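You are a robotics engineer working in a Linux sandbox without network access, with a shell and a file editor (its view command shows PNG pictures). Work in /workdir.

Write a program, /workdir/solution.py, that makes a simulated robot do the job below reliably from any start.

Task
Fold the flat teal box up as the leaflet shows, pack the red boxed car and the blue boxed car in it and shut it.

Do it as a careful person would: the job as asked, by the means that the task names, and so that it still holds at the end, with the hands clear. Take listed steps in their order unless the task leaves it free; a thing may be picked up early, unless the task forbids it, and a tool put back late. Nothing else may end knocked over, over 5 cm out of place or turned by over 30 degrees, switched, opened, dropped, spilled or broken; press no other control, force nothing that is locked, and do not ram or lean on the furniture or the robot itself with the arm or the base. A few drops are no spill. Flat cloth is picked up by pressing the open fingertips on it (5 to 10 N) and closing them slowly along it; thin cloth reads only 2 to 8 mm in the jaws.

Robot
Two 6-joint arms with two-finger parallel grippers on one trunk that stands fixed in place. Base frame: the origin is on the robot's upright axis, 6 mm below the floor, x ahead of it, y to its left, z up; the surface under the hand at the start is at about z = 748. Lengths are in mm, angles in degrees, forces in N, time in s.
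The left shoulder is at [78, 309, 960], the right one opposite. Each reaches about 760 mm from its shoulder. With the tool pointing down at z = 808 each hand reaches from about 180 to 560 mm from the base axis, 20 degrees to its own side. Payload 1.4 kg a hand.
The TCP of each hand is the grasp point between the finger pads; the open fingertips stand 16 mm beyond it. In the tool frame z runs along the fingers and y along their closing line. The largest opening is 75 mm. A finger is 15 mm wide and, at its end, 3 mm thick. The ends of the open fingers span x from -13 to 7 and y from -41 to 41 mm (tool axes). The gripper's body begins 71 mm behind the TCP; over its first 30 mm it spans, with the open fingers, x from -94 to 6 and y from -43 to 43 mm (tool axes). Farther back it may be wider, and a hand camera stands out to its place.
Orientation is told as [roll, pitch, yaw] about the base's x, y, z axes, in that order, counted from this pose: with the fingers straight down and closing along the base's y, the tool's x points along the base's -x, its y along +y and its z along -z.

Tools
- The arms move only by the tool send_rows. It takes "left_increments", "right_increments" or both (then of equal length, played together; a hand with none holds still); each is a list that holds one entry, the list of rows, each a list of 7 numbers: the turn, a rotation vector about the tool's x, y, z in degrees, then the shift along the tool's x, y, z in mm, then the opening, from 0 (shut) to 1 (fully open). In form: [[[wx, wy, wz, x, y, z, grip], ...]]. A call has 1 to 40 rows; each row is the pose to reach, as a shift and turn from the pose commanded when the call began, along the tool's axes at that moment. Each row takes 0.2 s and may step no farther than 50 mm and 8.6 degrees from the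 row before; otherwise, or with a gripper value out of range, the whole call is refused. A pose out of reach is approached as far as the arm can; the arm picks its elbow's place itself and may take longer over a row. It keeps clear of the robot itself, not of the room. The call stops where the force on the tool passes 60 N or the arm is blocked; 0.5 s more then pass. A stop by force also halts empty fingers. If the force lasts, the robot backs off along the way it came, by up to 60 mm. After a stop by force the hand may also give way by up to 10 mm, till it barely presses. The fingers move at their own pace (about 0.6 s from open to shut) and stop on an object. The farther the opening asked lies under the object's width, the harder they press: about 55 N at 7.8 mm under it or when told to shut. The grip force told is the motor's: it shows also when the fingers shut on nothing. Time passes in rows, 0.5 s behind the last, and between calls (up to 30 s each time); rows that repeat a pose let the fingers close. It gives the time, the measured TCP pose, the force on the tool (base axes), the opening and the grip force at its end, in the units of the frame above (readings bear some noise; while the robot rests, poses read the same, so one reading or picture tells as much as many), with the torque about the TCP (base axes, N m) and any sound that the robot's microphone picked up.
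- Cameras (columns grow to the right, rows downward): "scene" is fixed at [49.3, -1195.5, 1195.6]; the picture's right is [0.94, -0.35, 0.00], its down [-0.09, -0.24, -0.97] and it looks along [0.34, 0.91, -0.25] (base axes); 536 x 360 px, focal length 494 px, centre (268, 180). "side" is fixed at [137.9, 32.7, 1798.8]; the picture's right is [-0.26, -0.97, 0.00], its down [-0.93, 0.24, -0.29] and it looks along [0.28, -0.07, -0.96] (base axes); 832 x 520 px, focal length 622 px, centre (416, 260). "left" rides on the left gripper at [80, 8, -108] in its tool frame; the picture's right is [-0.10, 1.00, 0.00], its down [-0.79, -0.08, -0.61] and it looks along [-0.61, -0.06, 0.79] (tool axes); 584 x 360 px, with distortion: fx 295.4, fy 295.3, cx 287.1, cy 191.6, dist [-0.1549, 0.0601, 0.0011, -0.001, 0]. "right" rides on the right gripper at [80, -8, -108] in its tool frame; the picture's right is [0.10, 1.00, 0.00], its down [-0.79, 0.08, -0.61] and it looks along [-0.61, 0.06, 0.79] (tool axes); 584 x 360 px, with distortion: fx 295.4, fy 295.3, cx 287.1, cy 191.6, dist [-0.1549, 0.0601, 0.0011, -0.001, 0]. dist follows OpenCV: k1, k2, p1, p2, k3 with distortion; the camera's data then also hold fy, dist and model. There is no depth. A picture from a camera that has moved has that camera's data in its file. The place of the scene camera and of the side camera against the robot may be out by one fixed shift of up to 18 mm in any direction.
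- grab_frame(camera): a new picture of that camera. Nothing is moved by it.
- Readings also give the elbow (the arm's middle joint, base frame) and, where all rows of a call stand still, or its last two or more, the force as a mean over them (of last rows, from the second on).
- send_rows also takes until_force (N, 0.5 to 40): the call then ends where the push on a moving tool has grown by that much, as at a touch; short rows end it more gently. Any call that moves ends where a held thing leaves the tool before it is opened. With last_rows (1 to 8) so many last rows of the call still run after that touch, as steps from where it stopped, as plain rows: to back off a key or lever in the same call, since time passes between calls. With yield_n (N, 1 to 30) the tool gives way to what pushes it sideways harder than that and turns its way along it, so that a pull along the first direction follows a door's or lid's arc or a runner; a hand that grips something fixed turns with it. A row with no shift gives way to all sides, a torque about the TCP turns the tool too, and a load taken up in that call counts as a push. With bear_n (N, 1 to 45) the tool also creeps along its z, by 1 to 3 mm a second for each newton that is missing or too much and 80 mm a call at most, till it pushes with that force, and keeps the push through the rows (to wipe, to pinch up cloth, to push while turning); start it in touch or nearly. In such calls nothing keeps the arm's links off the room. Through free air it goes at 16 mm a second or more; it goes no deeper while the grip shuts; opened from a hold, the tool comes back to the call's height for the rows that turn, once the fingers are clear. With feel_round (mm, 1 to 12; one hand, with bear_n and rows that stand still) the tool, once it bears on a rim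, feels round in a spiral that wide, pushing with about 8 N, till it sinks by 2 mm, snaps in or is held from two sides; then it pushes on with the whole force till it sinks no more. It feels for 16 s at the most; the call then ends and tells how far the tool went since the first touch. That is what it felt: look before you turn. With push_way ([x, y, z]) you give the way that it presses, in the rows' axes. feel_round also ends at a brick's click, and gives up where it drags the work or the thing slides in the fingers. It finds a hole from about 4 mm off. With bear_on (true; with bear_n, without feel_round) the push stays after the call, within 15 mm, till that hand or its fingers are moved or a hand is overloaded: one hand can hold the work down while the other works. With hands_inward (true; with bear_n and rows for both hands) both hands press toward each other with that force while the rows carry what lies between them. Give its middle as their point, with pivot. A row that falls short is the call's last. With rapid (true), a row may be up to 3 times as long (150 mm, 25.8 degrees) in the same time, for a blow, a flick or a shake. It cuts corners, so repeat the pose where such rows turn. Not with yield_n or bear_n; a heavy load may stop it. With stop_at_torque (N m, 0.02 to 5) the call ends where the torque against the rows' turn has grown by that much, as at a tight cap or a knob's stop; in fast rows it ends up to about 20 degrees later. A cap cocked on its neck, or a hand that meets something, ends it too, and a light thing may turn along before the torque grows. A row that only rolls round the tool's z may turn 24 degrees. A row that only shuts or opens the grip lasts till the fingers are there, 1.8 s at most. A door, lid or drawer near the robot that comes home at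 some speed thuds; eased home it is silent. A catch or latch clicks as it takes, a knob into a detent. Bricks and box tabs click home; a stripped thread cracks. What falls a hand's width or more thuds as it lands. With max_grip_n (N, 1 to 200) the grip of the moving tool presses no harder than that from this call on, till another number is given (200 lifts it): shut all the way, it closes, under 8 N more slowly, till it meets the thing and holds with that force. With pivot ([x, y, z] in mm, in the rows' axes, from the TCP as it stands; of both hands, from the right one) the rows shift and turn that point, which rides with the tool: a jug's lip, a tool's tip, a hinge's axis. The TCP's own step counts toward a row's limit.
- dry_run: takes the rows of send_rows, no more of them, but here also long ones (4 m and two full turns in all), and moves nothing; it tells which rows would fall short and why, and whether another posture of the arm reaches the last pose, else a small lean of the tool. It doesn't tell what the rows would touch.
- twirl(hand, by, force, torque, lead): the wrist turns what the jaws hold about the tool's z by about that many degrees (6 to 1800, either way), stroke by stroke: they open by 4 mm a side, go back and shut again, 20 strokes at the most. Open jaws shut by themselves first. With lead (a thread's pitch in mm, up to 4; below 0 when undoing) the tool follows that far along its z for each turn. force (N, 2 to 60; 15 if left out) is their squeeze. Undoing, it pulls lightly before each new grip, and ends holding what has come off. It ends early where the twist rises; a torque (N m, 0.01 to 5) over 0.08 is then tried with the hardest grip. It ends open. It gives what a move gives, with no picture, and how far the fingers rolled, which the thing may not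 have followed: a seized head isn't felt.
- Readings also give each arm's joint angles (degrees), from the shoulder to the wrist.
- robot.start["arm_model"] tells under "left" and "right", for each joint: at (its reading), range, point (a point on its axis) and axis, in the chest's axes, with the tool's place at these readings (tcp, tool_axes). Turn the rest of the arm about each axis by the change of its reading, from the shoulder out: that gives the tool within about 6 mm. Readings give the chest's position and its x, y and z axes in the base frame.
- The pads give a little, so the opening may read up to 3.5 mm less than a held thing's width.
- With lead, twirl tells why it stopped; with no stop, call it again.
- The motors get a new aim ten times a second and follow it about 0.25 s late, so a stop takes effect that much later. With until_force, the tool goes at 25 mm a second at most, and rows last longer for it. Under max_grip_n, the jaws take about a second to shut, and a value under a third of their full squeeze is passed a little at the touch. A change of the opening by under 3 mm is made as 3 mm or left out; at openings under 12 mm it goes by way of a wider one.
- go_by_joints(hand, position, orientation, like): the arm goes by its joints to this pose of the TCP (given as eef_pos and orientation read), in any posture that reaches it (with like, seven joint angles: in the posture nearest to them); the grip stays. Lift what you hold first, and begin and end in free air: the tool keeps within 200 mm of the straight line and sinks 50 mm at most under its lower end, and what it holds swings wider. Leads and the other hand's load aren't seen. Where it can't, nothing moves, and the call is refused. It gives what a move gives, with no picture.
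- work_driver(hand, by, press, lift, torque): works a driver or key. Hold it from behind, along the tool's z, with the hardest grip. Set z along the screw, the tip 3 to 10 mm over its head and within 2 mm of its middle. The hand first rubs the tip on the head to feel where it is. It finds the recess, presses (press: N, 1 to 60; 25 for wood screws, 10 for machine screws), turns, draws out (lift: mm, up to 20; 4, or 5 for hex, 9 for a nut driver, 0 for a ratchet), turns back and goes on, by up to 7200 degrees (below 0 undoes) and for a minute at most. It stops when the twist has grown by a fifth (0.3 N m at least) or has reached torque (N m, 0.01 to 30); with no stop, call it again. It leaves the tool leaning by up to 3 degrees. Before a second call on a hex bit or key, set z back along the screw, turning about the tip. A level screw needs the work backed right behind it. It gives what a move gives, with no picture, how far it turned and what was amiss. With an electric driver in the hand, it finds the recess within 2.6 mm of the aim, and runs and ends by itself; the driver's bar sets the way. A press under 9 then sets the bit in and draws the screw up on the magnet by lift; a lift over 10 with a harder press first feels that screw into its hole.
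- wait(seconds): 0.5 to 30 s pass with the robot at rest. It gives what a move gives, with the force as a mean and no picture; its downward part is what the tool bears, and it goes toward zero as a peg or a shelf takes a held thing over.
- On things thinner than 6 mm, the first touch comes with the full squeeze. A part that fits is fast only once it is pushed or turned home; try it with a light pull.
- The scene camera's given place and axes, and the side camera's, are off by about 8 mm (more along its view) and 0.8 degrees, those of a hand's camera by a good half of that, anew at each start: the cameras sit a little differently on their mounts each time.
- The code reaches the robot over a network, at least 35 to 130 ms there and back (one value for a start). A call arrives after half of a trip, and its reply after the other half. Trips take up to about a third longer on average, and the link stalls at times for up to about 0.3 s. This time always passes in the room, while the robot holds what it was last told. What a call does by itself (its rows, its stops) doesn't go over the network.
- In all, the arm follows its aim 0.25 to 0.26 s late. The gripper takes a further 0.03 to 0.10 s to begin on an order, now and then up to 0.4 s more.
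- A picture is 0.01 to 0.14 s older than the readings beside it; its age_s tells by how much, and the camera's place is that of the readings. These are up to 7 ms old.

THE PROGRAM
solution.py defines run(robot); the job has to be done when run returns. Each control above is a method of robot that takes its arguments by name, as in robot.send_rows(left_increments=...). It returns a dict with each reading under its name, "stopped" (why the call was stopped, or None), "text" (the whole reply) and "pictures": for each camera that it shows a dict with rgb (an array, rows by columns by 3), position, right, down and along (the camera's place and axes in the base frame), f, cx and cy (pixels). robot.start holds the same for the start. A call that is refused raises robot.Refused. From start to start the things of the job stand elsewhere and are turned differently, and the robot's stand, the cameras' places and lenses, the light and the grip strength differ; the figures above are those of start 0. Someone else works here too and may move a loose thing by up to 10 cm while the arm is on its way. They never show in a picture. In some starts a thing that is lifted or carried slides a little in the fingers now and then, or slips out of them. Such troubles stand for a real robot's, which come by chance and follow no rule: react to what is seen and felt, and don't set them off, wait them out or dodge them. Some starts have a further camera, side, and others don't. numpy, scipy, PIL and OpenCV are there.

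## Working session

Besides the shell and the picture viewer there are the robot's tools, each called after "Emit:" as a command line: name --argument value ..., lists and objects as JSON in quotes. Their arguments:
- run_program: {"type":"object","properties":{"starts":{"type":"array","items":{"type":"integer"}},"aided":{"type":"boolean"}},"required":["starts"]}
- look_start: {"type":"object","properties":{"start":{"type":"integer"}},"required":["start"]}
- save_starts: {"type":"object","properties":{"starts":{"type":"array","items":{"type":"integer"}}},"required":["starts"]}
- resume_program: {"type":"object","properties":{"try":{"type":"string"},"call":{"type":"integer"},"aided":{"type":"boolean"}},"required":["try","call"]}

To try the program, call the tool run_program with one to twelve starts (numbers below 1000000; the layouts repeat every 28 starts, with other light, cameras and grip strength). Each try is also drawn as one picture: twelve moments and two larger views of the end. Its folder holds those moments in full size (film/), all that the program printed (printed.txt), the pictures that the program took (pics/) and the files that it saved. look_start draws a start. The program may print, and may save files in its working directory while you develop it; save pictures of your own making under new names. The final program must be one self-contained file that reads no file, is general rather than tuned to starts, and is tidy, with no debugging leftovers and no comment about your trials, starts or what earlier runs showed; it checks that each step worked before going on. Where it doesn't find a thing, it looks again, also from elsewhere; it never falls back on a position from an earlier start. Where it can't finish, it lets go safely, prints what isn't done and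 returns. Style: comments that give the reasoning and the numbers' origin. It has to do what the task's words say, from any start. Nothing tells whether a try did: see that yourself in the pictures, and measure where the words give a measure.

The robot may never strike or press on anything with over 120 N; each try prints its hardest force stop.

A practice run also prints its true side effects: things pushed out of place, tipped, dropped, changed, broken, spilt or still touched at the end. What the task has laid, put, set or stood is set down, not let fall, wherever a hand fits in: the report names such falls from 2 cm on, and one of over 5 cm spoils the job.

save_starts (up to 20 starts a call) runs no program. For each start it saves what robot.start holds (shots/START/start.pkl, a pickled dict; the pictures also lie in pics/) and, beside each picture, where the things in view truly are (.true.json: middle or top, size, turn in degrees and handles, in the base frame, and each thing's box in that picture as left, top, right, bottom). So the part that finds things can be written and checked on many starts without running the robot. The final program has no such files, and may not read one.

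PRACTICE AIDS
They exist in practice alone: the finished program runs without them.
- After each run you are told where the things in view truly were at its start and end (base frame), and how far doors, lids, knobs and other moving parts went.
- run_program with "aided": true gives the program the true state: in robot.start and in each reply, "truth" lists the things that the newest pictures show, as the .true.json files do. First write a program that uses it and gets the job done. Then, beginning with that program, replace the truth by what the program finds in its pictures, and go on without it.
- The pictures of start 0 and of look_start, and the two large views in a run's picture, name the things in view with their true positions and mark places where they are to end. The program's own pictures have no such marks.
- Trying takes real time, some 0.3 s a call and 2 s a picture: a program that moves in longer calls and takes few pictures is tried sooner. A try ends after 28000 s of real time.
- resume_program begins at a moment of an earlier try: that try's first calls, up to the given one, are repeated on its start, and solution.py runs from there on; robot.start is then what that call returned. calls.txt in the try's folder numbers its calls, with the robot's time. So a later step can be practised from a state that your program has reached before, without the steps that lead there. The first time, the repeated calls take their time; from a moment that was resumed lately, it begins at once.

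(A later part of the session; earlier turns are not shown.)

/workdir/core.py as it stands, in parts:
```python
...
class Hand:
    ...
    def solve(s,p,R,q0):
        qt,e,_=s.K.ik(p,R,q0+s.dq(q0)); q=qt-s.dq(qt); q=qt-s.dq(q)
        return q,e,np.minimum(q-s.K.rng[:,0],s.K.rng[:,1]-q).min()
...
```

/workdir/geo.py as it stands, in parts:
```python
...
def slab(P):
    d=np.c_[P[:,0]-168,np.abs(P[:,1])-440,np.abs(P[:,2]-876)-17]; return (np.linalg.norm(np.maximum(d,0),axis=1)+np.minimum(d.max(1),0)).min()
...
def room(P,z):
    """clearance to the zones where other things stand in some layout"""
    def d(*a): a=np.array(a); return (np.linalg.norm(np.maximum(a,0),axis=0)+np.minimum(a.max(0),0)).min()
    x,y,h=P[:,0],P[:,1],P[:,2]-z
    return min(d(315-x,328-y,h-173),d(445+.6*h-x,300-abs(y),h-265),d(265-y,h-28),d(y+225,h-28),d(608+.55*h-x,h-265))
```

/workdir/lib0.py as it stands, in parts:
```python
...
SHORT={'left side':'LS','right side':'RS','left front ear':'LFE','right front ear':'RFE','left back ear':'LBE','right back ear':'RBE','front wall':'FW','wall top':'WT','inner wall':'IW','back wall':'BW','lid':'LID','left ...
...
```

View /workdir/v/side1.png

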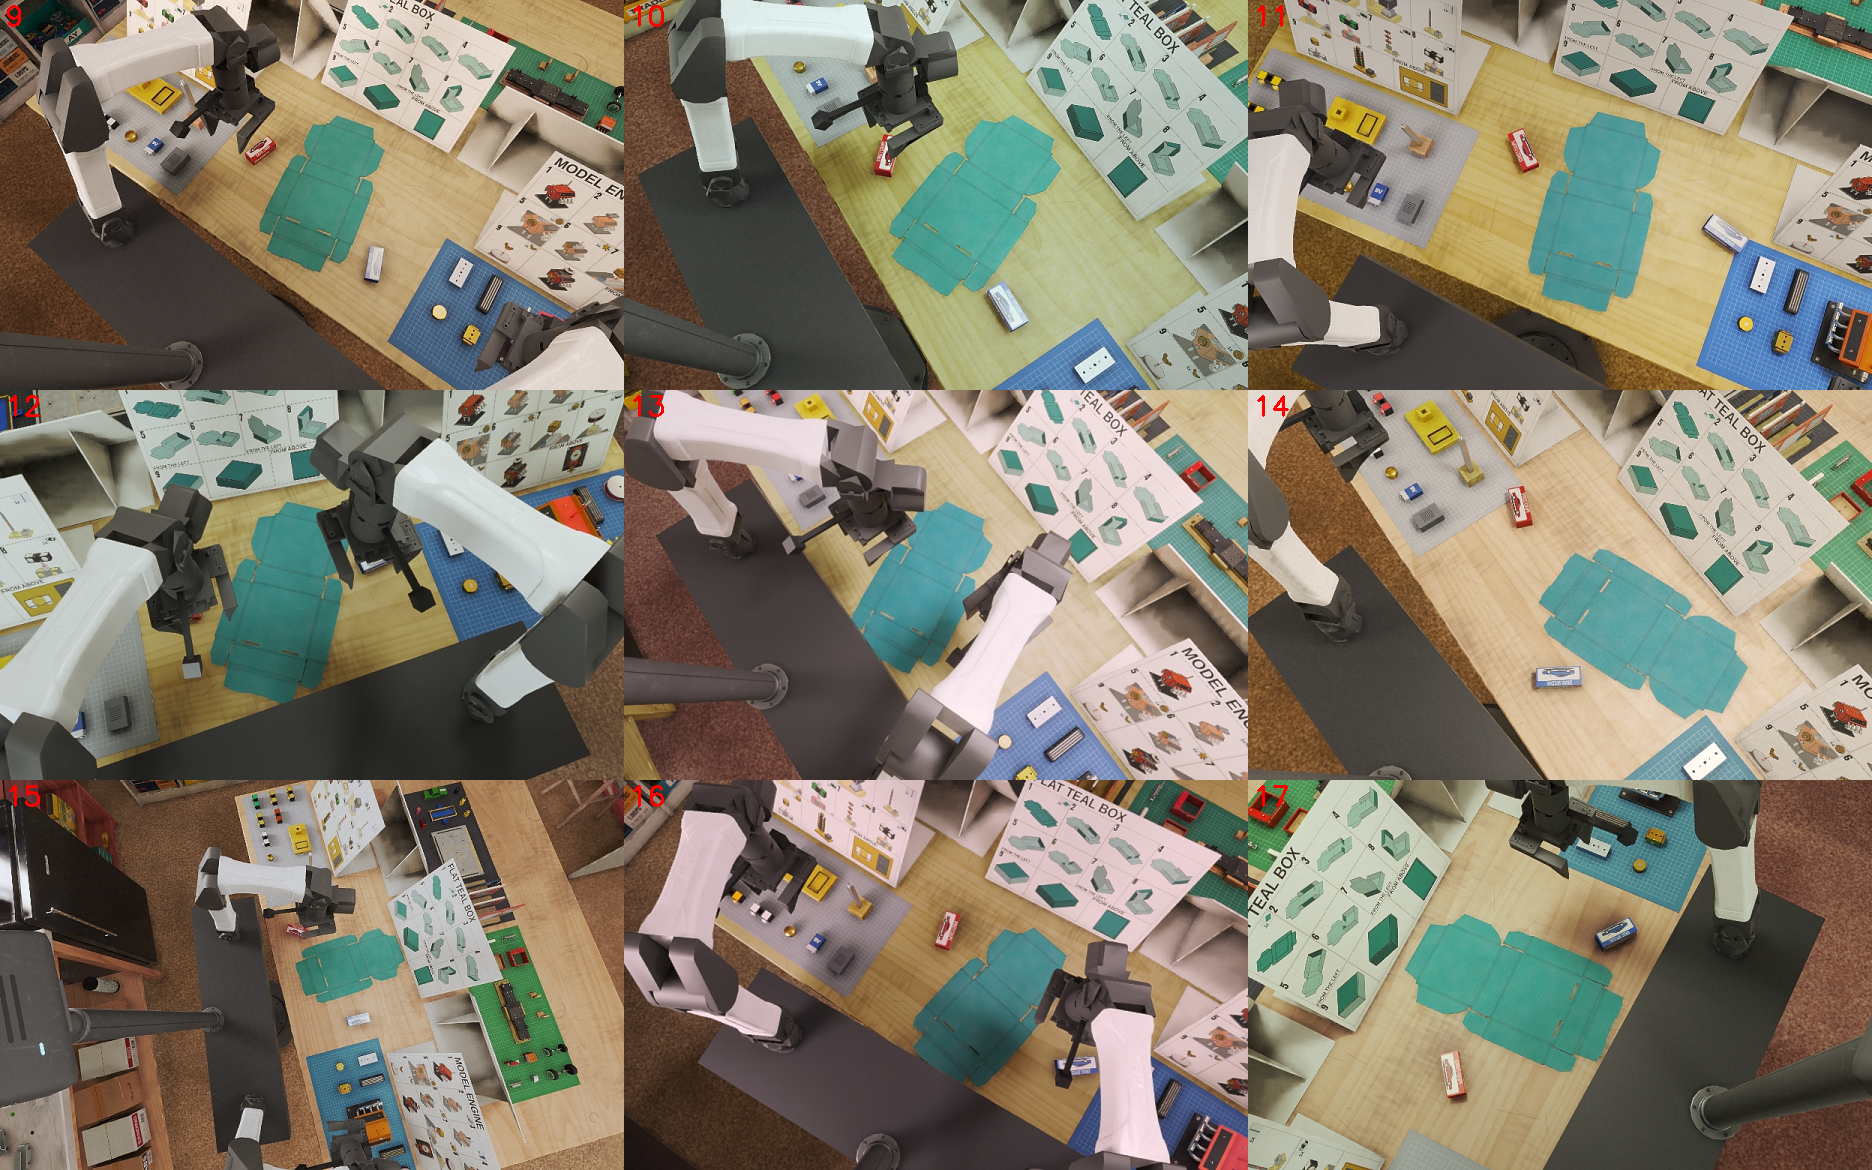

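```bash
mkdir -p /workdir/src && cd /workdir && cat > src/a_geom.py <<'EOF'
"""Fold a flat roll-end mailer box, pack two boxed toy cars in it and shut it.

Units are mm, degrees, N and s.  The box frame has its origin on the table
under the middle of the box's floor, u toward the lid, v to the left, z up.

The arms are soft and their readings are degrees off, so the program
  * calibrates both arms against the flat blank with the hand cameras,
  * follows the box and the angle of each crease with a model of its panels,
  * pushes by adding to each command the joint deflection that the push needs.
"""
import re
from collections import namedtuple

import cv2
import numpy as np
from scipy.ndimage import map_coordinates
from scipy.optimize import least_squares
from scipy.spatial.transform import Rotation


class Trouble(Exception):
    """A step did not come out as it should."""


class Moved(Trouble):
    """A thing is no longer where it was last seen."""


class Slipped(Trouble):
    """A carried thing has left the fingers."""


# ---------------------------------------------------------------- geometry

U, V, Z = np.eye(3)
NOTHING = np.zeros(3)


def vec(*x):
    return np.array(x, float)


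def norm(v):
    return float(np.linalg.norm(v))


def sin(a):
    return np.sin(np.radians(a))


def cos(a):
    return np.cos(np.radians(a))


def atan(y, x):
    return np.degrees(np.arctan2(y, x))


def wrap(a, period=360):
    return (a + period / 2) % period - period / 2


def heading(a):
    """Level unit vector at the angle a from the first axis."""
    return vec(cos(a), sin(a), 0)


def turn(rotvec):
    return cv2.Rodrigues(np.radians(np.asarray(rotvec, float)))[0]


def rotvec(R):
    return Rotation.from_matrix(R).as_rotvec(degrees=True)


def sweep(a, b, step):
    """Values after a up to b, no farther apart than step."""
    return np.linspace(a, b, int(abs(b - a) / step) + 2)[1:]


def tool(camera, lean=0, toward=0):
    """Tool axes: fingers down, the camera's side at the heading `camera`,
    the wrist leaning by `lean` to the heading `toward`."""
    x = heading(camera)
    return turn(np.cross(Z, heading(toward)) * lean) @ np.array([x, np.cross(-Z, x), -Z]).T


class Frame(namedtuple('Frame', 'origin yaw')):
    """A level frame on the table."""

    @property
    def axes(self):
        return turn(Z * self.yaw)

    def to_base(self, p):
        return self.origin + np.asarray(p, float) @ self.axes.T

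    def from_base(self, p):
        return (p - self.origin) @ self.axes


EOF
cat > src/b_arm.py <<'EOF'
# -------------------------------------------------------------------- arms

Pose = namedtuple('Pose', 'p R opening wrench')
OPEN = 75.0
TIP = 16.0                                  # fingertips beyond the TCP
STIFFNESS = vec(80, 80, 80, 10, 10, 10)     # N m/rad: deflection against force read
MID_POSTURE = vec(25, 40, 95, 45, 90, 0)
# Spread of an arm's errors: joint zeros (degrees), joint scales (degrees per
# radian), sag (degrees per N m), and the camera's mount (mm, degrees).
ERROR_SPREAD = vec(1.5, 1.5, 1.5, 4, 2, 4, .5, 1, .5, .5, .5, .2,
                   .001, .08, .1, .4, .6, .1, 4, 4, 4, .4, .4, .4)


class Arm:
    """Kinematics, calibration and commanded state of one arm."""

    JOINTS = [0, 1, 3, 4, 5, 6]             # the third reading is a fixed joint

    def __init__(self, link, name):
        self.link, self.name = link, name
        self.sign = 1 if name == 'left' else -1
        start = link.reply
        model, chest = start['arm_model'][name], vec(*start['chest position'])
        self.zero, self.range, points, axes = (
            np.array(model[k], float)[self.JOINTS] for k in ('at', 'range', 'point', 'axis'))
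        self.points = points + chest
        self.axes = axes / np.linalg.norm(axes, axis=1, keepdims=True)
        self.tcp = vec(*model['tcp']) + chest
        self.tool_axes = Rotation.from_matrix(np.array(model['tool_axes']).T).as_matrix()
        self.mid_load = self.own_weight(MID_POSTURE)
        self.errors = np.zeros(len(ERROR_SPREAD))
        self.frame = Frame(NOTHING, 0.0)    # the box frame as this arm sees it
        self.q = self.zero
        self.read(start)
        self.bias = np.zeros(6)
        self.rebase(min(OPEN, self.width))

    # Kinematics

    def chain(self, q):
        """TCP, tool axes, and a point and the axis of each joint."""
        R, t, points, axes = np.eye(3), NOTHING, [], []
        for point, axis, angle in zip(self.points, self.axes, q - self.zero):
            points.append(R @ point + t)
            axes.append(R @ axis)
            R = R @ turn(axis * angle)
            t = points[-1] - R @ point
        return R @ self.tcp + t, R @ self.tool_axes, np.array(points), np.array(axes)

    def jacobian(self, q):
        p, _, points, axes = self.chain(q)
        return np.vstack([np.cross(axes, p - points).T, axes.T])

    def inverse(self, p, R, q=None):
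        """Joint angles for a tool pose, and how far they miss it."""
        if q is None:
            swing = atan(*(p - self.points[0])[1::-1])
            roll = self.sign * wrap(atan(R[1, 0], R[0, 0]) - swing - 180)
            q = vec(-self.sign * swing, 35, 90, 50, 90, roll)
        scale = vec(1, 1, 1, 200, 200, 200)  # a radian counts as 200 mm
        for _ in range(60):
            p_now, R_now = self.chain(q)[:2]
            miss = scale * np.r_[p - p_now, np.radians(rotvec(R @ R_now.T))]
            if norm(miss) < 0.03:
                break
            J = scale[:, None] * self.jacobian(q)
            step = np.degrees(np.linalg.solve(J.T @ J + 25 * np.eye(6), J.T @ miss))
            q = q + step * min(1, 20 / abs(step).max())
        return q, norm(miss)

    def margin(self, q):
        return np.minimum(q - self.range[:, 0], self.range[:, 1] - q).min()

    # Calibration: true joint angles = readings + zero, scale and sag errors

    def own_weight(self, q):
        """Joint torques from rough link masses; only their trend matters."""
        p, R, at, axes = self.chain(q)
        centres = np.array([(at[1] + at[2]) / 2, (at[2] + at[3]) / 2, (at[3] + at[4]) / 2,
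                            at[4], p + R @ vec(-40, 0, -85)])
        kg = vec(1, 1, .4, .4, .8)
        moments = [kg[max(j - 1, 0):] @ (centres[max(j - 1, 0):] - at[j]) for j in range(6)]
        return np.sum(axes * np.cross(moments, -9.81e-3 * Z), axis=1)

    def error_terms(self, q):
        return np.array([np.ones(6), np.radians(q - MID_POSTURE), self.own_weight(q) - self.mid_load])

    def offset(self, q):
        return (self.errors[:18].reshape(3, 6) * self.error_terms(q)).sum(0)

    def pose(self):
        """Where the tool truly is."""
        return self.chain(self.q + self.offset(self.q))[:2]

    def mount(self, errors=None):
        """The camera's place and axes in the tool frame."""
        errors = self.errors if errors is None else errors
        axes = turn(Z * (90 + 5.59 * self.sign)) @ turn(U * -37.76)
        return vec(80, 8 * self.sign, -108) + errors[18:21], axes @ turn(errors[21:])

    def joints_for(self, pose, q=None):
        """Readings at which the tool truly has this pose, and the command
        that also makes it push with the pose's wrench."""
        true, miss = self.inverse(pose.p, pose.R, None if q is None else q + self.offset(q))
        q = true - self.offset(true - self.offset(true))
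        command = q + self.bias + np.degrees(self.jacobian(q).T @ pose.wrench / 1000 / STIFFNESS)
        if miss > 1 or self.margin(command) < 1:
            raise Trouble(f'the {self.name} hand cannot reach {pose.p.round()}')
        return q, command

    # State

    def read(self, reply):
        self.reading = vec(*reply[self.name + '_eef_pos']), vec(*reply[self.name + '_orientation'])
        R = Rotation.from_euler('xyz', self.reading[1], degrees=True).as_matrix() @ tool(180)
        # The pose is told more finely than the joint angles are.
        self.q = self.inverse(self.reading[0], R, vec(*reply[self.name + '_joint angles'])[self.JOINTS])[0]
        self.width = reply[self.name + '_grip_width']

    def rebase(self, opening):
        """The robot now commands the measured pose."""
        self.sent = self.q
        self.aim = Pose(*self.pose(), opening, np.zeros(6))

    def trim(self):
        """In free air, take most of the gap between command and reading into
        later commands; the rest is joint friction, which changes sides."""
        self.bias = self.bias + 0.7 * (self.sent - self.q - self.bias)

    # Poses and moves in the box frame

    @staticmethod
    def fingertip(R, gap, side):
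        """From the TCP to the point between the fingertips, or to the tip of
        the finger that lies toward `side`."""
        return R @ vec(0, 0 if side is None else np.sign(R[:, 1] @ side) * (gap / 2 + 1), TIP)

    def at(self, point, R, gap=0, side=None, force=NOTHING, opening=None):
        """Pose with a fingertip at `point` that pushes with `force`.  The jaws
        are `gap` apart; a smaller `opening` makes them squeeze."""
        axes = self.frame.axes
        lever, force = axes @ self.fingertip(R, gap, side), axes @ force
        return Pose(self.frame.to_base(point) - lever, axes @ R,
                    gap if opening is None else opening, np.r_[force, np.cross(lever, force)])

    def tip(self, side=None):
        p, R = self.pose()
        return self.frame.from_base(p) + self.fingertip(self.frame.axes.T @ R, self.width, side)

    def go(self, *poses, **how):
        self.link.move({self: poses}, **how)

    def travel(self, pose, rest=1):
        self.link.travel({self: pose}, rest)

    def jaws(self, opening, grip=200, rest=0):
        self.go(self.aim._replace(opening=opening), grip=grip, rest=rest)


class Link:
    """Turns poses into rows, and keeps track of what the robot was told."""

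    def __init__(self, robot):
        self.robot, self.reply = robot, robot.start
        self.arms = Arm(self, 'left'), Arm(self, 'right')

    def call(self, control, **arguments):
        try:
            self.reply = getattr(self.robot, control)(**arguments)
        except self.robot.Refused as refusal:
            raise Trouble(f'{control} was refused: {refusal}') from None
        for arm in self.arms:
            arm.read(self.reply)

    def wait(self, seconds):
        self.call('wait', seconds=seconds)

    def picture(self, arm):
        return self.robot.grab_frame(camera=arm.name)['pictures'][arm.name]

    def move(self, ways, step=30, swing=7, rest=0, **how):
        """Straight lines through the poses of each arm, in step with each
        other.  A row spans `step` mm, `swing` degrees and 2.5 N at most."""
        paths = {arm: [arm.aim] for arm in ways}
        for k in range(max(map(len, ways.values()))):
            legs = {arm: (paths[arm][-1], way[min(k, len(way) - 1)]) for arm, way in ways.items()}
            rows = max(max(norm(b.p - a.p) / step, norm(rotvec(a.R.T @ b.R)) / swing,
                           norm((b.wrench - a.wrench)[:3]) / 2.5, 1) for a, b in legs.values())
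            for arm, (a, b) in legs.items():
                paths[arm] += [Pose(a.p + t * (b.p - a.p), a.R @ turn(t * rotvec(a.R.T @ b.R)),
                                    a.opening + t * (b.opening - a.opening),
                                    a.wrench + t * (b.wrench - a.wrench))
                               for t in np.linspace(0, 1, int(np.ceil(rows - 1e-6)) + 1)[1:]]
        commands = {}
        for arm, path in paths.items():
            q, commands[arm] = arm.q, []
            for pose in path[1:]:
                q, command = arm.joints_for(pose, q)
                commands[arm].append((command, pose.opening))
        self.play(commands, rest, **how)
        for arm, path in paths.items():
            arm.aim = path[-1]

    def travel(self, goals, rest=1, **how):
        """A long move through free air.  It is straight in the joints, so the
        wrist never has to roll through its stop."""
        ends = {arm: arm.joints_for(pose)[1] for arm, pose in goals.items()}
        rows = max(self.rows_needed(arm, end) for arm, end in ends.items())
        self.play({arm: [(q, goals[arm].opening) for q in np.linspace(arm.sent, end, rows + 1)[1:]]
                   for arm, end in ends.items()}, rest, **how)
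        for arm, pose in goals.items():
            arm.aim = pose

    @staticmethod
    def rows_needed(arm, end):
        rates = [arm.jacobian(q) @ (end - arm.sent) for q in np.linspace(arm.sent, end, 5)]
        return 1 + int(max(max(norm(np.radians(r[:3])) / 30, norm(r[3:]) / 7) for r in rates))

    def play(self, commands, rest=0, grip=None, loaded=False):
        """Send joint commands as rows, 40 to a call."""
        todo = {arm: rows + rows[-1:] * rest for arm, rows in commands.items()}
        options = {} if grip is None else {'max_grip_n': grip}
        while any(todo.values()):
            self.call('send_rows', **options, **{
                arm.name + '_increments': [self.increments(arm, rows[:40])] for arm, rows in todo.items()})
            DEV.log(self, todo)  #dev
            stopped, text = self.reply['stopped'], self.reply['text']
            if 'commanded pose is now the measured' in text:
                row = re.search(r'row (\d+)', stopped)
                for arm, rows in todo.items():
                    todo[arm] = rows[min(int(row[1]) if row else 1, len(rows)) - 1:]
                    arm.rebase(todo[arm][0][1])
                if 'held thing left' not in stopped:
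                    raise Trouble(stopped)
                if loaded:
                    raise Slipped(stopped)
                # Card that folds away between the jaws ends the call too: go on.
                gap = max(self.rows_needed(arm, rows[0][0]) for arm, rows in todo.items()) * 2
                todo = {arm: [(q, rows[0][1]) for q in np.linspace(arm.sent, rows[0][0], gap + 1)[1:]] + rows[1:]
                        for arm, rows in todo.items()}
                continue
            for arm, rows in todo.items():
                arm.sent, todo[arm] = rows[:40][-1][0], rows[40:]
            if 'hand out of reach' in text:
                for arm in todo:
                    self.resync(arm)
                raise Trouble(re.search(r'\w+ hand out of reach.*', text)[0])

    @staticmethod
    def increments(arm, rows):
        p0, R0 = arm.chain(arm.sent)[:2]
        poses = [(arm.chain(q), np.clip(opening / OPEN, 0, 1)) for q, opening in rows]
        return [np.r_[rotvec(R0.T @ R), R0.T @ (p - p0), grip].tolist() for (p, R, _, _), grip in poses]

    def resync(self, arm):
        """Rows are relative, so one that falls short leaves the commanded pose
        unknown.  An absolute move to where the hand is makes it known again."""
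        q = arm.q
        self.call('go_by_joints', hand=arm.name, position=arm.reading[0].tolist(),
                  orientation=arm.reading[1].tolist(), like=list(self.reply[arm.name + '_joint angles']))
        arm.rebase(arm.aim.opening)
        arm.sent = q


EOF
cat > devh.py <<'EOF'
"""development hooks: logging, truth, checkpoints"""
import pickle, numpy as np
from lib0 import SHORT
np.set_printoptions(precision=1,suppress=True,linewidth=170)
def load(path):
    f=open(path,'rb'); L=[]
    while 1:
        try: L.append(pickle.load(f))
        except EOFError: return L
class Counted:
    def __init__(s,r): s._r=r; s.start=r.start; s.Refused=r.Refused; DEV.take(r.start)
    def __getattr__(s,k):
        f=getattr(s._r,k)
        def g(**a):
            DEV.n+=1; r=f(**a); DEV.take(r); return r
        return g
class Dev:
    n=0; t=0; ang={}; seen={}; box=None; cars=[]; truth=[]; verbose=True; dry=False
    def take(s,r):
        s.t=r.get('t',s.t); s.truth=r.get('truth',[]); cars=[]
        for t in s.truth:
            n=t['name']
            if n=='flat teal box': s.box=[*t['centre'],(t['yaw']+270)%360-180,t['tilt']]
            elif n[14:] in SHORT: s.ang[SHORT[n[14:]]]=t['now']
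            elif n=='boxed car': cars.append(t)
        s.cars=cars
    def dump(s,name,x):
        if not s.dry:
            with open(name,'ab') as f: pickle.dump(x,f)
    def say(s,*a):
        if not s.dry:
            with open('dev.txt','a') as f: print(f'{s.n} {s.t:.0f}s',*a,file=f)
    def log(s,link,todo):
        r=link.reply; note=[l for l in r['text'].split('\n') if not l.startswith(('stops so far','t:','left_','right_','left joints','right joints','chest','truth'))]
        if note: s.say('NOTE',note)
        s.dump('log.pkl',dict(n=s.n,t=r['t'],**{a.name:dict(frm=a.sent,path=np.array([q for q,_ in todo.get(a,[])[:40]]),q=a.q,w=a.width,bias=a.bias,F=r[a.name+'_ft_force'],tip=a.tip()) for a in link.arms}))
    def note(s,tag,arm=None,side=None):
        ch=' '.join(f'{k}{v:.0f}' for k,v in sorted(s.ang.items()) if abs(v-s.seen.get(k,0))>1.5 and not s.seen.update({k:v}))
        b=s.box and ' '.join(f'{x:.0f}' for x in s.box)
        s.say(tag,*([arm.tip(side),arm.width] if arm else []),'' if b==s.seen.get('box') else f'<{b}>',ch); s.seen['box']=b
    def save(s,job,name):
        if s.dry: return
        l=job.link; r,rep=l.robot,l.reply; l.robot=l.reply=None
        pickle.dump((job,s.n,s.ang),open(f'state_{name}.pkl','wb')); l.robot,l.reply=r,rep; s.say('SAVED',name)
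    def restore(s,robot,path):
        job,s.n,ang=pickle.load(open(path,'rb')); s.ang.update(ang); job.link.robot=Counted(robot); job.link.reply=robot.start; return job
DEV=Dev()
EOF
cat > build.py <<'EOF'
import glob,sys
src=''.join(open(f).read() for f in sorted(glob.glob('/workdir/src/*.py'))).rstrip()+'\n'
open('/workdir/box.py','w').write(src.replace('import re\n','import re; from devh import DEV\n',1))
open('/workdir/final.py','w').write(''.join(l for l in src.splitlines(True) if not l.rstrip().endswith('#dev')))
EOF
python build.py && python - <<'EOF'
import pickle,geo,numpy as np
from box import *
class R: start=pickle.load(open('shots/6/start.pkl','rb'))
l=Link(R)
def view(arm,target,cam,lean,toward,dist):
    s=arm.sign; Rr=tool(s*cam,lean,s*toward); eye=vec(target[0],s*target[1],740)-Rr@vec(-.38,0,.925)*dist
    return Pose(eye-Rr@vec(80,0,-108),Rr,75,np.zeros(6))
for a in l.arms:
  for v in (((400,230),160,15,160,380),((430,50),135,15,135,390),((430,30),85,12,110,360),((420,0),185,18,125,340)):
    p=view(a,*v); q,e=a.inverse(p.p,p.R); C=np.concatenate(geo.arm(a.name,q,75)); print(p.p,q,round(e),round(a.margin(q)),round(geo.slab(C)),round(geo.room(C,750)))
for s in range(28):
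    d=pickle.load(open(f'shots/{s}/start.pkl','rb')); print(s,np.array(d['left_eef_pos']+d['right_eef_pos']+d['left_orientation'][2:]+d['right_orientation'][2:]).round().astype(int),end='; ')
EOF
```

```text
[282.3 272.8 958.5] [  7.  -14.7 121.5  58.6  86.6 -12.6] 0 29 110 31
[337.2 142.8 966.5] [ 29.5   6.  100.6  58.9  86.  -15. ] 0 29 151 153
[419.3 129.5 949.4] [ 27.8  23.4  82.4  65.3  82.  -66.6] 0 23 213 134
[335.1  47.  928.8] [ 35.5  14.5 100.9  47.5  84.1  41.4] 0 40 123 222
[ 282.3 -272.8  958.5] [  6.9 -14.7 121.5  58.6  86.6 -12.7] 0 29 110 164
[ 337.2 -142.8  966.5] [ 29.5   6.  100.6  58.9  86.  -15. ] 0 29 151 179
[ 419.3 -129.5  949.4] [ 27.8  23.3  82.5  65.3  82.  -66.6] 0 23 213 176
[335.1 -47.  928.8] [ 35.5  14.5 100.9  47.5  84.1  41.4] 0 40 123 190
0 [ 279  438 1002  241 -486  988    0    0]; 1 [ 345  194  949  265 -462  985    0    0]; 2 [276 284 997 273   5 943   0   0]; 3 [316 236 952 268 -45 952   0   0]; 4 [ 348  190  946  357 -491  945    0    0]; 5 [ 278  442  953  284 -174 1025    0    0]; 6 [ 281  439 1014  244 -487 1020    0    0]; 7 [ 324   79  943  358 -167  942    0    0]; 8 [ 282  177 1021  273 -446  981    0    0]; 9 [ 342  200  975  272 -449 1013    0    0]; 10 [ 344  195  943  279 -435  988    0    0]; 11 [ 249  481  956  274 -445  978    0    0]; 12 [ 317  104  946  288 -169 1003    0    0]; 13 [ 260   80  986  353 -178  949    0    0]; 14 [ 235  491 1014  355 -483  951    0    0]; 15 [ 317  238 1001  296 -402  978    0    0]; 16 [ 287  422 1004  348 -186  946    0    0]; 17 [ 282  436  997  374 -257  958    0    0]; 18 [334 210 982 319 -95 944   0   0]; 19 [379 272 952 273 -10 974   0   0]; 20 [ 259  465 1004  296 -155 1024    0    0]; 21 [ 346  194  974  355 -489  949    0    0]; 22 [ 272   31  990  293 -262 1009    0    0];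 23 [ 340  205  948  278 -442  994    0    0]; 24 [ 264   66 1003  356 -228  953    0    0]; 25 [ 324  303 1031  273  -20  947    0    0]; 26 [ 266   70  992  314 -539  956    0    0]; 27 [315 537 955 321 -93 955   0   0]; 
```

```bash
cd /workdir && cat > solution.py <<'EOF'
import sys; sys.path.insert(0,'/workdir')
from box import *
from devh import *
def view(arm,target,cam,lean,toward,dist):
    s=arm.sign; Rr=tool(s*cam,lean,s*toward); eye=vec(target[0],s*target[1],740)-Rr@vec(-.38,0,.925)*dist
    return Pose(eye-Rr@vec(80,0,-108),Rr,75,np.zeros(6))
def run(robot):
    l=Link(Counted(robot)); DEV.dump('start.pkl',{k:v for k,v in robot.start.items() if k!='pictures'}); box=DEV.box; cars=sorted(DEV.cars,key=lambda t:-t['centre'][1])
    PARK=((430,225),160,15,160,380)
    l.travel({a:view(a,*PARK) for a in l.arms})
    for a in l.arms:
        s=a.sign; c=cars[0 if s>0 else -1]['centre']; c=(c[0],s*c[1]); F=Frame(vec(*box[:3]),box[3]); B=lambda u,v:F.to_base((u,s*v,0))[:2]*[1,s]
        for k,v in enumerate((PARK,((430,50),135,15,135,390),((430,30),85,12,110,360),((420,0),185,18,125,340),(B(-20,20),150,12,130,250),(B(30,0),110,30,110,260),(c,175,10,170,300),(c,110,10,150,280))):
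            try: a.travel(view(a,*v))
            except Trouble as e: DEV.say(a.name,k,e); continue
            DEV.dump('looks.pkl',dict(h=a.name,k=k,c=l.picture(a),q=a.q,w=a.width,truth=DEV.truth,box=DEV.box))
        a.travel(view(a,*PARK))
EOF
```

```text
(no output)
```

Emit:
run_program --starts '[27,14,11,12,13,3]' --aided true

```text
start 27: the program ran to its end; ended at 46 s after 35 calls; force stops 0; side effects: none; picture: runs/053_start27/film.png
truly, at the start (base frame, mm): flat teal box middle [352.0, 36.0, 745.0], turned -109.0 degrees; boxed car middle [465.0, 217.0, 758.0], turned -138.0 degrees; flat teal box inside top [353.0, 35.0, 746.0], turned -109.0 degrees; boxed car middle [365.0, -216.0, 758.0], turned 68.0 degrees; square mast middle [379.0, 407.0, 825.0], turned -92.0 degrees; flat teal box right side middle [319.0, -57.0, 745.0], turned to 0.0 degrees (shut 90.0, open 0.0); start tree base middle [381.0, 577.0, 763.0], turned -92.0 degrees; knurled top nut middle [234.0, 529.0, 754.0], turned 178.0 degrees; white lamp pod middle [234.0, 619.0, 755.0], turned -92.0 degrees; flat teal box right back ear middle [404.0, -86.0, 745.0], turned to 0.0 degrees (shut 90.0, open 0.0); block battery middle [241.0, 453.0, 754.0], turned -92.0 degrees; flat teal box right front ear middle [232.0, -26.0, 745.0], turned to -0.0 degrees (shut 90.0, open 0.0); flat teal box back wall middle [437.0, 6.0, 745.0], turned to -0.0 degrees (shut 90.0, open 0.0); flat teal box front wall middle [266.0, 66.0, 745.0], turned to -0.0 degrees (shut 90.0, open 0.0); battery cover middle [238.0, 373.0, 756.0], turned -92.0 degrees; flat teal box right lid wing middle [492.0, -106.0, 745.0], turned to 0.0 degrees (shut 90.0, open 0.0)
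truly, at the end (base frame, mm): flat teal box middle [352.0, 36.0, 745.0], turned -109.0 degrees; boxed car middle [465.0, 217.0, 758.0], turned -138.0 degrees; flat teal box inside top [353.0, 35.0, 746.0], turned -109.0 degrees; boxed car middle [365.0, -216.0, 758.0], turned 68.0 degrees; square mast middle [379.0, 407.0, 825.0], turned -92.0 degrees; flat teal box left front ear middle [297.0, 159.0, 745.0], turned to -0.0 degrees (shut 90.0, open 0.0); battery cover middle [238.0, 373.0, 756.0], turned -92.0 degrees; crank pulley middle [255.0, -388.0, 752.0], turned -92.0 degrees; intake manifold middle [365.0, -393.0, 756.0], turned -92.0 degrees; flat teal box left side middle [384.0, 129.0, 745.0], turned to 0.0 degrees (shut 90.0, open 0.0); carburetor middle [247.0, -468.0, 756.0], turned -92.0 degrees; flat teal box right back ear middle [404.0, -86.0, 745.0], turned to 0.0 degrees (shut 90.0, open 0.0); finned valve cover middle [357.0, -473.0, 753.0], turned -92.0 degrees; flat teal box right side middle [319.0, -57.0, 745.0], turned to 0.0 degrees (shut 90.0, open 0.0); flat teal box wall top middle [243.0, 74.0, 745.0], turned to -0.0 degrees (shut 90.0, open 0.0); flat teal box front wall middle [266.0, 66.0, 745.0], turned to -0.0 degrees (shut 90.0, open 0.0)
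truly, parts that move: flat teal box right side turns from 90 (shut) to 0 (open) degrees: 0 at the start, 0 to 0 on the way, 0 at the end; flat teal box right back ear turns from 90 (shut) to 0 (open) degrees: 0 at the start, 0 to 0 on the way, 0 at the end; flat teal box right front ear turns from 90 (shut) to 0 (open) degrees: -0 at the start, -0 to -0 on the way, -0 at the end; flat teal box back wall turns from 90 (shut) to 0 (open) degrees: -0 at the start, -0 to -0 on the way, -0 at the end; flat teal box front wall turns from 90 (shut) to 0 (open) degrees: -0 at the start, -0 to -0 on the way, -0 at the end; flat teal box right lid wing turns from 90 (shut) to 0 (open) degrees: 0 at the start, 0 to 0 on the way, 0 at the end; flat teal box left front ear turns from 90 (shut) to 0 (open) degrees: -0 at the start, -0 to -0 on the way, -0 at the end; flat teal box left side turns from 90 (shut) to 0 (open) degrees: 0 at the start, 0 to 0 on the way, 0 at the end

start 14: the program ran to its end; ended at 47 s after 35 calls; force stops 0; side effects: none; picture: runs/053_start14/film.png
truly, at the start (base frame, mm): flat teal box middle [494.0, -13.0, 741.0], turned -166.0 degrees; boxed car middle [502.0, 323.0, 755.0], turned -118.0 degrees; flat teal box inside top [495.0, -14.0, 743.0], turned -166.0 degrees; boxed car middle [311.0, -27.0, 754.0], turned 141.0 degrees; finned valve cover middle [398.0, -411.0, 749.0], turned -96.0 degrees; carburetor middle [289.0, -399.0, 753.0], turned -96.0 degrees; model engine leaflet middle [563.0, -558.0, 872.0], turned -96.0 degrees; intake manifold middle [412.0, -332.0, 751.0], turned -96.0 degrees; crank pulley middle [302.0, -320.0, 749.0], turned -96.0 degrees; battery cover middle [330.0, 441.0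, 752.0], turned -96.0 degrees; block battery middle [338.0, 520.0, 750.0], turned -96.0 degrees; knurled top nut middle [336.0, 596.0, 751.0], turned 174.0 degrees; square mast middle [473.0, 466.0, 824.0], turned -96.0 degrees; white lamp pod middle [342.0, 686.0, 752.0], turned -96.0 degrees; flat teal box right lid wing middle [453.0, -208.0, 741.0], turned to 0.0 degrees (shut 90.0, open 0.0); flat teal box lid flap middle [557.0, -262.0, 741.0], turned to 0.0 degrees (shut 90.0, open 0.0)
truly, at the end (base frame, mm): flat teal box middle [494.0, -13.0, 741.0], turned -166.0 degrees; boxed car middle [502.0, 323.0, 755.0], turned -118.0 degrees; flat teal box inside top [495.0, -14.0, 743.0], turned -166.0 degrees; boxed car middle [311.0, -27.0, 754.0], turned 141.0 degrees; crank pulley middle [302.0, -320.0, 749.0], turned -96.0 degrees; intake manifold middle [412.0, -332.0, 751.0], turned -96.0 degrees; flat teal box right lid wing middle [453.0, -208.0, 741.0], turned to 0.0 degrees (shut 90.0, open 0.0); battery cover middle [330.0, 441.0, 752.0], turned -96.0 degrees; finned valve cover middle [398.0, -411.0, 749.0], turned -96.0 degrees; flat teal box right back ear middle [422.0, -124.0, 741.0], turned to 0.0 degrees (shut 90.0, open 0.0); square mast middle [473.0, 466.0, 824.0], turned -96.0 degrees; flat teal box inner wall middle [460.0, 123.0, 741.0], turned to 0.0 degrees (shut 90.0, open 0.0); flat teal box right front ear middle [377.0, 53.0, 741.0], turned to -0.0 degrees (shut 90.0, open 0.0); flat teal box wall top middle [466.0, 99.0, 741.0], turned to -0.0 degrees (shut 90.0, open 0.0); flat teal box lid middle [538.0, -184.0, 741.0], turned to 0.0 degrees (shut 90.0, open 0.0); block battery middle [338.0, 520.0, 750.0], turned -96.0 degrees
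truly, parts that move: flat teal box right lid wing turns from 90 (shut) to 0 (open) degrees: 0 at the start, 0 to 0 on the way, 0 at the end; flat teal box lid flap turns from 90 (shut) to 0 (open) degrees: 0 at the start, 0 to 0 on the way, 0 at the end; flat teal box right back ear turns from 90 (shut) to 0 (open) degrees: 0 at the start, 0 to 0 on the way, 0 at the end; flat teal box inner wall turns from 90 (shut) to 0 (open) degrees: 0 at the start, 0 to 0 on the way, 0 at the end; flat teal box right front ear turns from 90 (shut) to 0 (open) degrees: -0 at the start, -0 to -0 on the way, -0 at the end; flat teal box wall top turns from 90 (shut) to 0 (open) degrees: -0 at the start, -0 to -0 on the way, -0 at the end; flat teal box front wall turns from 90 (shut) to 0 (open) degrees: -0 at the start, -0 to -0 on the way, -0 at the end; flat teal box right side turns from 90 (shut) to 0 (open) degrees: 0 at the start, 0 to 0 on the way, 0 at the end

start 11: the program ran to its end; ended at 47 s after 35 calls; force stops 0; side effects: none; picture: runs/053_start11/film.png
truly, at the start (base frame, mm): flat teal box middle [431.0, 50.0, 746.0], turned -77.0 degrees; boxed car middle [522.0, 270.0, 759.0], turned 51.0 degrees; flat teal box inside top [433.0, 51.0, 748.0], turned -77.0 degrees; boxed car middle [559.0, -209.0, 760.0], turned 80.0 degrees; block battery middle [282.0, 507.0, 755.0], turned -85.0 degrees; battery cover middle [289.0, 428.0, 757.0], turned -85.0 degrees; square mast middle [425.0, 480.0, 824.0], turned -85.0 degrees; knurled top nut middle [266.0, 581.0, 756.0], turned -175.0 degrees; carburetor middle [409.0, -405.0, 758.0], turned -85.0 degrees; white lamp pod middle [254.0, 670.0, 757.0], turned -85.0 degrees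; crank pulley middle [406.0, -325.0, 753.0], turned -85.0 degrees; start tree base middle [405.0, 649.0, 764.0], turned -85.0 degrees; finned valve cover middle [518.0, -395.0, 754.0], turned -85.0 degrees; intake manifold middle [516.0, -315.0, 757.0], turned -85.0 degrees; start tree leaflet middle [603.0, 666.0, 878.0], turned -85.0 degrees; flat teal box left front ear middle [319.0, 125.0, 746.0], turned to -0.0 degrees (shut 90.0, open 0.0)
truly, at the end (base frame, mm): flat teal box middle [431.0, 50.0, 746.0], turned -77.0 degrees; boxed car middle [522.0, 270.0, 759.0], turned 51.0 degrees; flat teal box inside top [433.0, 51.0, 748.0], turned -77.0 degrees; boxed car middle [559.0, -209.0, 760.0], turned 80.0 degrees; crank pulley middle [406.0, -325.0, 753.0], turned -85.0 degrees; battery cover middle [289.0, 428.0, 757.0], turned -85.0 degrees; flat teal box left front ear middle [319.0, 125.0, 746.0], turned to -0.0 degrees (shut 90.0, open 0.0); flat teal box left side middle [409.0, 146.0, 746.0], turned to 0.0 degrees (shut 90.0, open 0.0); carburetor middle [409.0, -405.0, 758.0], turned -85.0 degrees; square mast middle [425.0, 480.0, 824.0], turned -85.0 degrees; intake manifold middle [516.0, -315.0, 757.0], turned -85.0 degrees; flat teal box right front ear middle [362.0, -66.0, 746.0], turned to -0.0 degrees (shut 90.0, open 0.0); flat teal box left back ear middle [497.0, 166.0, 746.0], turned to 0.0 degrees (shut 90.0, open 0.0); block battery middle [282.0, 507.0, 755.0], turned -85.0 degrees; finned valve cover middle [518.0, -395.0, 754.0], turned -85.0 degrees; flat teal box front wall middle [343.0, 30.0, 746.0], turned to -0.0 degrees (shut 90.0, open 0.0)
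truly, parts that move: flat teal box left front ear turns from 90 (shut) to 0 (open) degrees: -0 at the start, -0 to -0 on the way, -0 at the end; flat teal box left side turns from 90 (shut) to 0 (open) degrees: 0 at the start, 0 to 0 on the way, 0 at the end; flat teal box right front ear turns from 90 (shut) to 0 (open) degrees: -0 at the start, -0 to -0 on the way, -0 at the end; flat teal box left back ear turns from 90 (shut) to 0 (open) degrees: 0 at the start, 0 to 0 on the way, 0 at the end; flat teal box front wall turns from 90 (shut) to 0 (open) degrees: -0 at the start, -0 to -0 on the way, -0 at the end; flat teal box wall top turns from 90 (shut) to 0 (open) degrees: -0 at the start, -0 to -0 on the way, -0 at the end; flat teal box inner wall turns from 90 (shut) to 0 (open) degrees: 0 at the start, 0 to 0 on the way, 0 at the end; flat teal box back wall turns from 90 (shut) to 0 (open) degrees: -0 at the start, -0 to -0 on the way, -0 at the end

start 12: the program ran to its end; ended at 46 s after 35 calls; force stops 0; side effects: none; picture: runs/053_start12/film.png
truly, at the start (base frame, mm): flat teal box middle [339.0, -14.0, 735.0], turned -123.0 degrees; boxed car middle [435.0, 141.0, 747.0], turned 158.0 degrees; flat teal box inside top [340.0, -15.0, 737.0], turned -123.0 degrees; boxed car middle [397.0, -258.0, 747.0], turned -84.0 degrees; flat teal box left front ear middle [314.0, 118.0, 735.0], turned to -0.0 degrees (shut 90.0, open 0.0); flat teal box left side middle [392.0, 68.0, 735.0], turned to 0.0 degrees (shut 90.0, open 0.0); flat teal box front wall middle [263.0, 35.0, 735.0], turned to -0.0 degrees (shut 90.0, open 0.0); flat teal box wall top middle [242.0, 48.0, 735.0], turned to -0.0 degrees (shut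 90.0, open 0.0); flat teal box inner wall middle [221.0, 62.0, 735.0], turned to 0.0 degrees (shut 90.0, open 0.0); flat teal box left back ear middle [468.0, 20.0, 735.0], turned to 0.0 degrees (shut 90.0, open 0.0); flat teal box right side middle [286.0, -97.0, 735.0], turned to 0.0 degrees (shut 90.0, open 0.0); flat teal box right back ear middle [362.0, -145.0, 735.0], turned to 0.0 degrees (shut 90.0, open 0.0); flat teal box right front ear middle [208.0, -47.0, 735.0], turned to -0.0 degrees (shut 90.0, open 0.0); flat teal box back wall middle [415.0, -63.0, 735.0], turned to -0.0 degrees (shut 90.0, open 0.0); flat teal box right lid wing middle [442.0, -185.0, 735.0], turned to 0.0 degrees (shut 90.0, open 0.0); square mast middle [398.0, 371.0, 815.0], turned -92.0 degrees
truly, at the end (base frame, mm): flat teal box middle [339.0, -14.0, 735.0], turned -123.0 degrees; boxed car middle [435.0, 141.0, 747.0], turned 158.0 degrees; flat teal box inside top [340.0, -15.0, 737.0], turned -123.0 degrees; boxed car middle [397.0, -258.0, 747.0], turned -84.0 degrees; square mast middle [398.0, 371.0, 815.0], turned -92.0 degrees; battery cover middle [256.0, 337.0, 746.0], turned -92.0 degrees; flat teal box right back ear middle [362.0, -145.0, 735.0], turned to 0.0 degrees (shut 90.0, open 0.0); crank pulley middle [275.0, -425.0, 742.0], turned -92.0 degrees; block battery middle [260.0, 417.0, 744.0], turned -92.0 degrees; flat teal box right lid wing middle [442.0, -185.0, 735.0], turned to 0.0 degrees (shut 90.0, open 0.0); flat teal box left front ear middle [314.0, 118.0, 735.0], turned to -0.0 degrees (shut 90.0, open 0.0); intake manifold middle [385.0, -429.0, 746.0], turned -92.0 degrees; flat teal box right side middle [286.0, -97.0, 735.0], turned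 to 0.0 degrees (shut 90.0, open 0.0); flat teal box left side middle [392.0, 68.0, 735.0], turned to 0.0 degrees (shut 90.0, open 0.0); carburetor middle [267.0, -505.0, 746.0], turned -92.0 degrees; flat teal box back wall middle [415.0, -63.0, 735.0], turned to -0.0 degrees (shut 90.0, open 0.0)
truly, parts that move: flat teal box left front ear turns from 90 (shut) to 0 (open) degrees: -0 at the start, -0 to -0 on the way, -0 at the end; flat teal box left side turns from 90 (shut) to 0 (open) degrees: 0 at the start, 0 to 0 on the way, 0 at the end; flat teal box front wall turns from 90 (shut) to 0 (open) degrees: -0 at the start, -0 to -0 on the way, -0 at the end; flat teal box wall top turns from 90 (shut) to 0 (open) degrees: -0 at the start, -0 to -0 on the way, -0 at the end; flat teal box inner wall turns from 90 (shut) to 0 (open) degrees: 0 at the start, 0 to 0 on the way, 0 at the end; flat teal box left back ear turns from 90 (shut) to 0 (open) degrees: 0 at the start, 0 to 0 on the way, 0 at the end; flat teal box right side turns from 90 (shut) to 0 (open) degrees: 0 at the start, 0 to 0 on the way, 0 at the end; flat teal box right back ear turns from 90 (shut) to 0 (open) degrees: 0 at the start, 0 to 0 on the way, 0 at the end

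start 13: the program ran to its end; ended at 46 s after 35 calls; force stops 0; side effects: none; picture: runs/053_start13/film.png
truly, at the start (base frame, mm): flat teal box middle [307.0, -11.0, 739.0], turned -65.0 degrees; boxed car middle [397.0, 241.0, 752.0], turned 119.0 degrees; flat teal box inside top [308.0, -10.0, 740.0], turned -65.0 degrees; boxed car middle [343.0, -238.0, 752.0], turned 57.0 degrees; flat teal box right side middle [349.0, -100.0, 739.0], turned to 0.0 degrees (shut 90.0, open 0.0); flat teal box right front ear middle [265.0, -139.0, 739.0], turned to -0.0 degrees (shut 90.0, open 0.0); flat teal box left side middle [265.0, 78.0, 739.0], turned to 0.0 degrees (shut 90.0, open 0.0); flat teal box right back ear middle [430.0, -61.0, 739.0], turned to 0.0 degrees (shut 90.0, open 0.0); flat teal box left back ear middle [346.0, 116.0, 739.0], turned to 0.0 degrees (shut 90.0, open 0.0); flat teal box left front ear middle [181.0, 37.0, 739.0], turned to -0.0 degrees (shut 90.0, open 0.0); flat teal box front wall middle [225.0, -50.0, 739.0], turned to -0.0 degrees (shut 90.0, open 0.0); flat teal box back wall middle [389.0, 28.0, 739.0], turned to -0.0 degrees (shut 90.0, open 0.0); flat teal box wall top middle [202.0, -61.0, 739.0], turned to -0.0 degrees (shut 90.0, open 0.0); intake manifold middle [387.0, -393.0, 749.0], turned -92.0 degrees; flat teal box inner wall middle [180.0, -71.0, 739.0], turned to 0.0 degrees (shut 90.0, open 0.0); crank pulley middle [277.0, -388.0, 745.0], turned -92.0 degrees
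truly, at the end (base frame, mm): flat teal box middle [307.0, -11.0, 739.0], turned -65.0 degrees; boxed car middle [397.0, 241.0, 752.0], turned 119.0 degrees; flat teal box inside top [308.0, -10.0, 740.0], turned -65.0 degrees; boxed car middle [343.0, -238.0, 752.0], turned 57.0 degrees; square mast middle [399.0, 408.0, 817.0], turned -92.0 degrees; battery cover middle [258.0, 373.0, 750.0], turned -92.0 degrees; crank pulley middle [277.0, -388.0, 745.0], turned -92.0 degrees; intake manifold middle [387.0, -393.0, 749.0], turned -92.0 degrees; flat teal box right front ear middle [265.0, -139.0, 739.0], turned to -0.0 degrees (shut 90.0, open 0.0); flat teal box left back ear middle [346.0, 116.0, 739.0], turned to 0.0 degrees (shut 90.0, open 0.0); flat teal box right side middle [349.0, -100.0, 739.0], turned to 0.0 degrees (shut 90.0, open 0.0); flat teal box left lid wing middle [431.0, 145.0, 739.0], turned to 0.0 degrees (shut 90.0, open 0.0); block battery middle [261.0, 453.0, 748.0], turned -92.0 degrees; carburetor middle [269.0, -468.0, 751.0], turned -92.0 degrees; flat teal box left side middle [265.0, 78.0, 739.0], turned to 0.0 degrees (shut 90.0, open 0.0); finned valve cover middle [379.0, -472.0, 747.0], turned -92.0 degrees
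truly, parts that move: flat teal box right side turns from 90 (shut) to 0 (open) degrees: 0 at the start, 0 to 0 on the way, 0 at the end; flat teal box right front ear turns from 90 (shut) to 0 (open) degrees: -0 at the start, -0 to -0 on the way, -0 at the end; flat teal box left side turns from 90 (shut) to 0 (open) degrees: 0 at the start, 0 to 0 on the way, 0 at the end; flat teal box right back ear turns from 90 (shut) to 0 (open) degrees: 0 at the start, 0 to 0 on the way, 0 at the end; flat teal box left back ear turns from 90 (shut) to 0 (open) degrees: 0 at the start, 0 to 0 on the way, 0 at the end; flat teal box left front ear turns from 90 (shut) to 0 (open) degrees: -0 at the start, -0 to -0 on the way, -0 at the end; flat teal box front wall turns from 90 (shut) to 0 (open) degrees: -0 at the start, -0 to -0 on the way, -0 at the end; flat teal box back wall turns from 90 (shut) to 0 (open) degrees: -0 at the start, -0 to -0 on the way, -0 at the end

start 3: the program ran to its end; ended at 47 s after 35 calls; force stops 0; side effects: none; picture: runs/053_start3/film.png
truly, at the start (base frame, mm): flat teal box middle [362.0, 52.0, 741.0], turned -73.0 degrees; boxed car middle [386.0, 266.0, 755.0], turned -136.0 degrees; flat teal box inside top [364.0, 53.0, 743.0], turned -73.0 degrees; boxed car middle [335.0, -150.0, 755.0], turned 76.0 degrees; flat teal box right front ear middle [302.0, -68.0, 741.0], turned to -0.0 degrees (shut 90.0, open 0.0); flat teal box wall top middle [252.0, 19.0, 741.0], turned to -0.0 degrees (shut 90.0, open 0.0); flat teal box inner wall middle [228.0, 11.0, 741.0], turned to 0.0 degrees (shut 90.0, open 0.0); flat teal box front wall middle [275.0, 26.0, 741.0], turned to -0.0 degrees (shut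 90.0, open 0.0); flat teal box left side middle [334.0, 146.0, 741.0], turned to 0.0 degrees (shut 90.0, open 0.0); flat teal box right side middle [391.0, -42.0, 741.0], turned to 0.0 degrees (shut 90.0, open 0.0); flat teal box left back ear middle [420.0, 172.0, 741.0], turned to 0.0 degrees (shut 90.0, open 0.0); battery cover middle [287.0, 392.0, 752.0], turned -92.0 degrees; flat teal box left front ear middle [245.0, 119.0, 741.0], turned to -0.0 degrees (shut 90.0, open 0.0); square mast middle [429.0, 426.0, 820.0], turned -92.0 degrees; flat teal box left lid wing middle [508.0, 189.0, 741.0], turned to 0.0 degrees (shut 90.0, open 0.0); flat teal box back wall middle [449.0, 79.0, 741.0], turned to -0.0 degrees (shut 90.0, open 0.0)
truly, at the end (base frame, mm): flat teal box middle [362.0, 52.0, 741.0], turned -73.0 degrees; boxed car middle [386.0, 266.0, 755.0], turned -136.0 degrees; flat teal box inside top [364.0, 53.0, 743.0], turned -73.0 degrees; boxed car middle [335.0, -150.0, 755.0], turned 76.0 degrees; crank pulley middle [304.0, -369.0, 748.0], turned -92.0 degrees; battery cover middle [287.0, 392.0, 752.0], turned -92.0 degrees; square mast middle [429.0, 426.0, 820.0], turned -92.0 degrees; flat teal box left side middle [334.0, 146.0, 741.0], turned to 0.0 degrees (shut 90.0, open 0.0); intake manifold middle [414.0, -374.0, 751.0], turned -92.0 degrees; flat teal box left back ear middle [420.0, 172.0, 741.0], turned to 0.0 degrees (shut 90.0, open 0.0); flat teal box left front ear middle [245.0, 119.0, 741.0], turned to -0.0 degrees (shut 90.0, open 0.0); carburetor middle [295.0, -449.0, 752.0], turned -92.0 degrees; block battery middle [290.0, 472.0, 750.0], turned -92.0 degrees; finned valve cover middle [405.0, -454.0, 749.0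], turned -92.0 degrees; flat teal box right front ear middle [302.0, -68.0, 741.0], turned to -0.0 degrees (shut 90.0, open 0.0); flat teal box left lid wing middle [508.0, 189.0, 741.0], turned to 0.0 degrees (shut 90.0, open 0.0)
truly, parts that move: flat teal box right front ear turns from 90 (shut) to 0 (open) degrees: -0 at the start, -0 to -0 on the way, -0 at the end; flat teal box wall top turns from 90 (shut) to 0 (open) degrees: -0 at the start, -0 to -0 on the way, -0 at the end; flat teal box inner wall turns from 90 (shut) to 0 (open) degrees: 0 at the start, 0 to 0 on the way, 0 at the end; flat teal box front wall turns from 90 (shut) to 0 (open) degrees: -0 at the start, -0 to -0 on the way, -0 at the end; flat teal box left side turns from 90 (shut) to 0 (open) degrees: 0 at the start, 0 to 0 on the way, 0 at the end; flat teal box right side turns from 90 (shut) to 0 (open) degrees: 0 at the start, 0 to 0 on the way, 0 at the end; flat teal box left back ear turns from 90 (shut) to 0 (open) degrees: 0 at the start, 0 to 0 on the way, 0 at the end; flat teal box left front ear turns from 90 (shut) to 0 (open) degrees: -0 at the start, -0 to -0 on the way, -0 at the end
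```

```bash
cd /workdir; ls runs | tail -6; cat runs/05[3-8]*/dev.txt | cut -c1-200
```

```text
053_start11
053_start12
053_start13
053_start14
053_start27
053_start3cat: 'runs/05[3-8]*/dev.txt': No such file or directory
```

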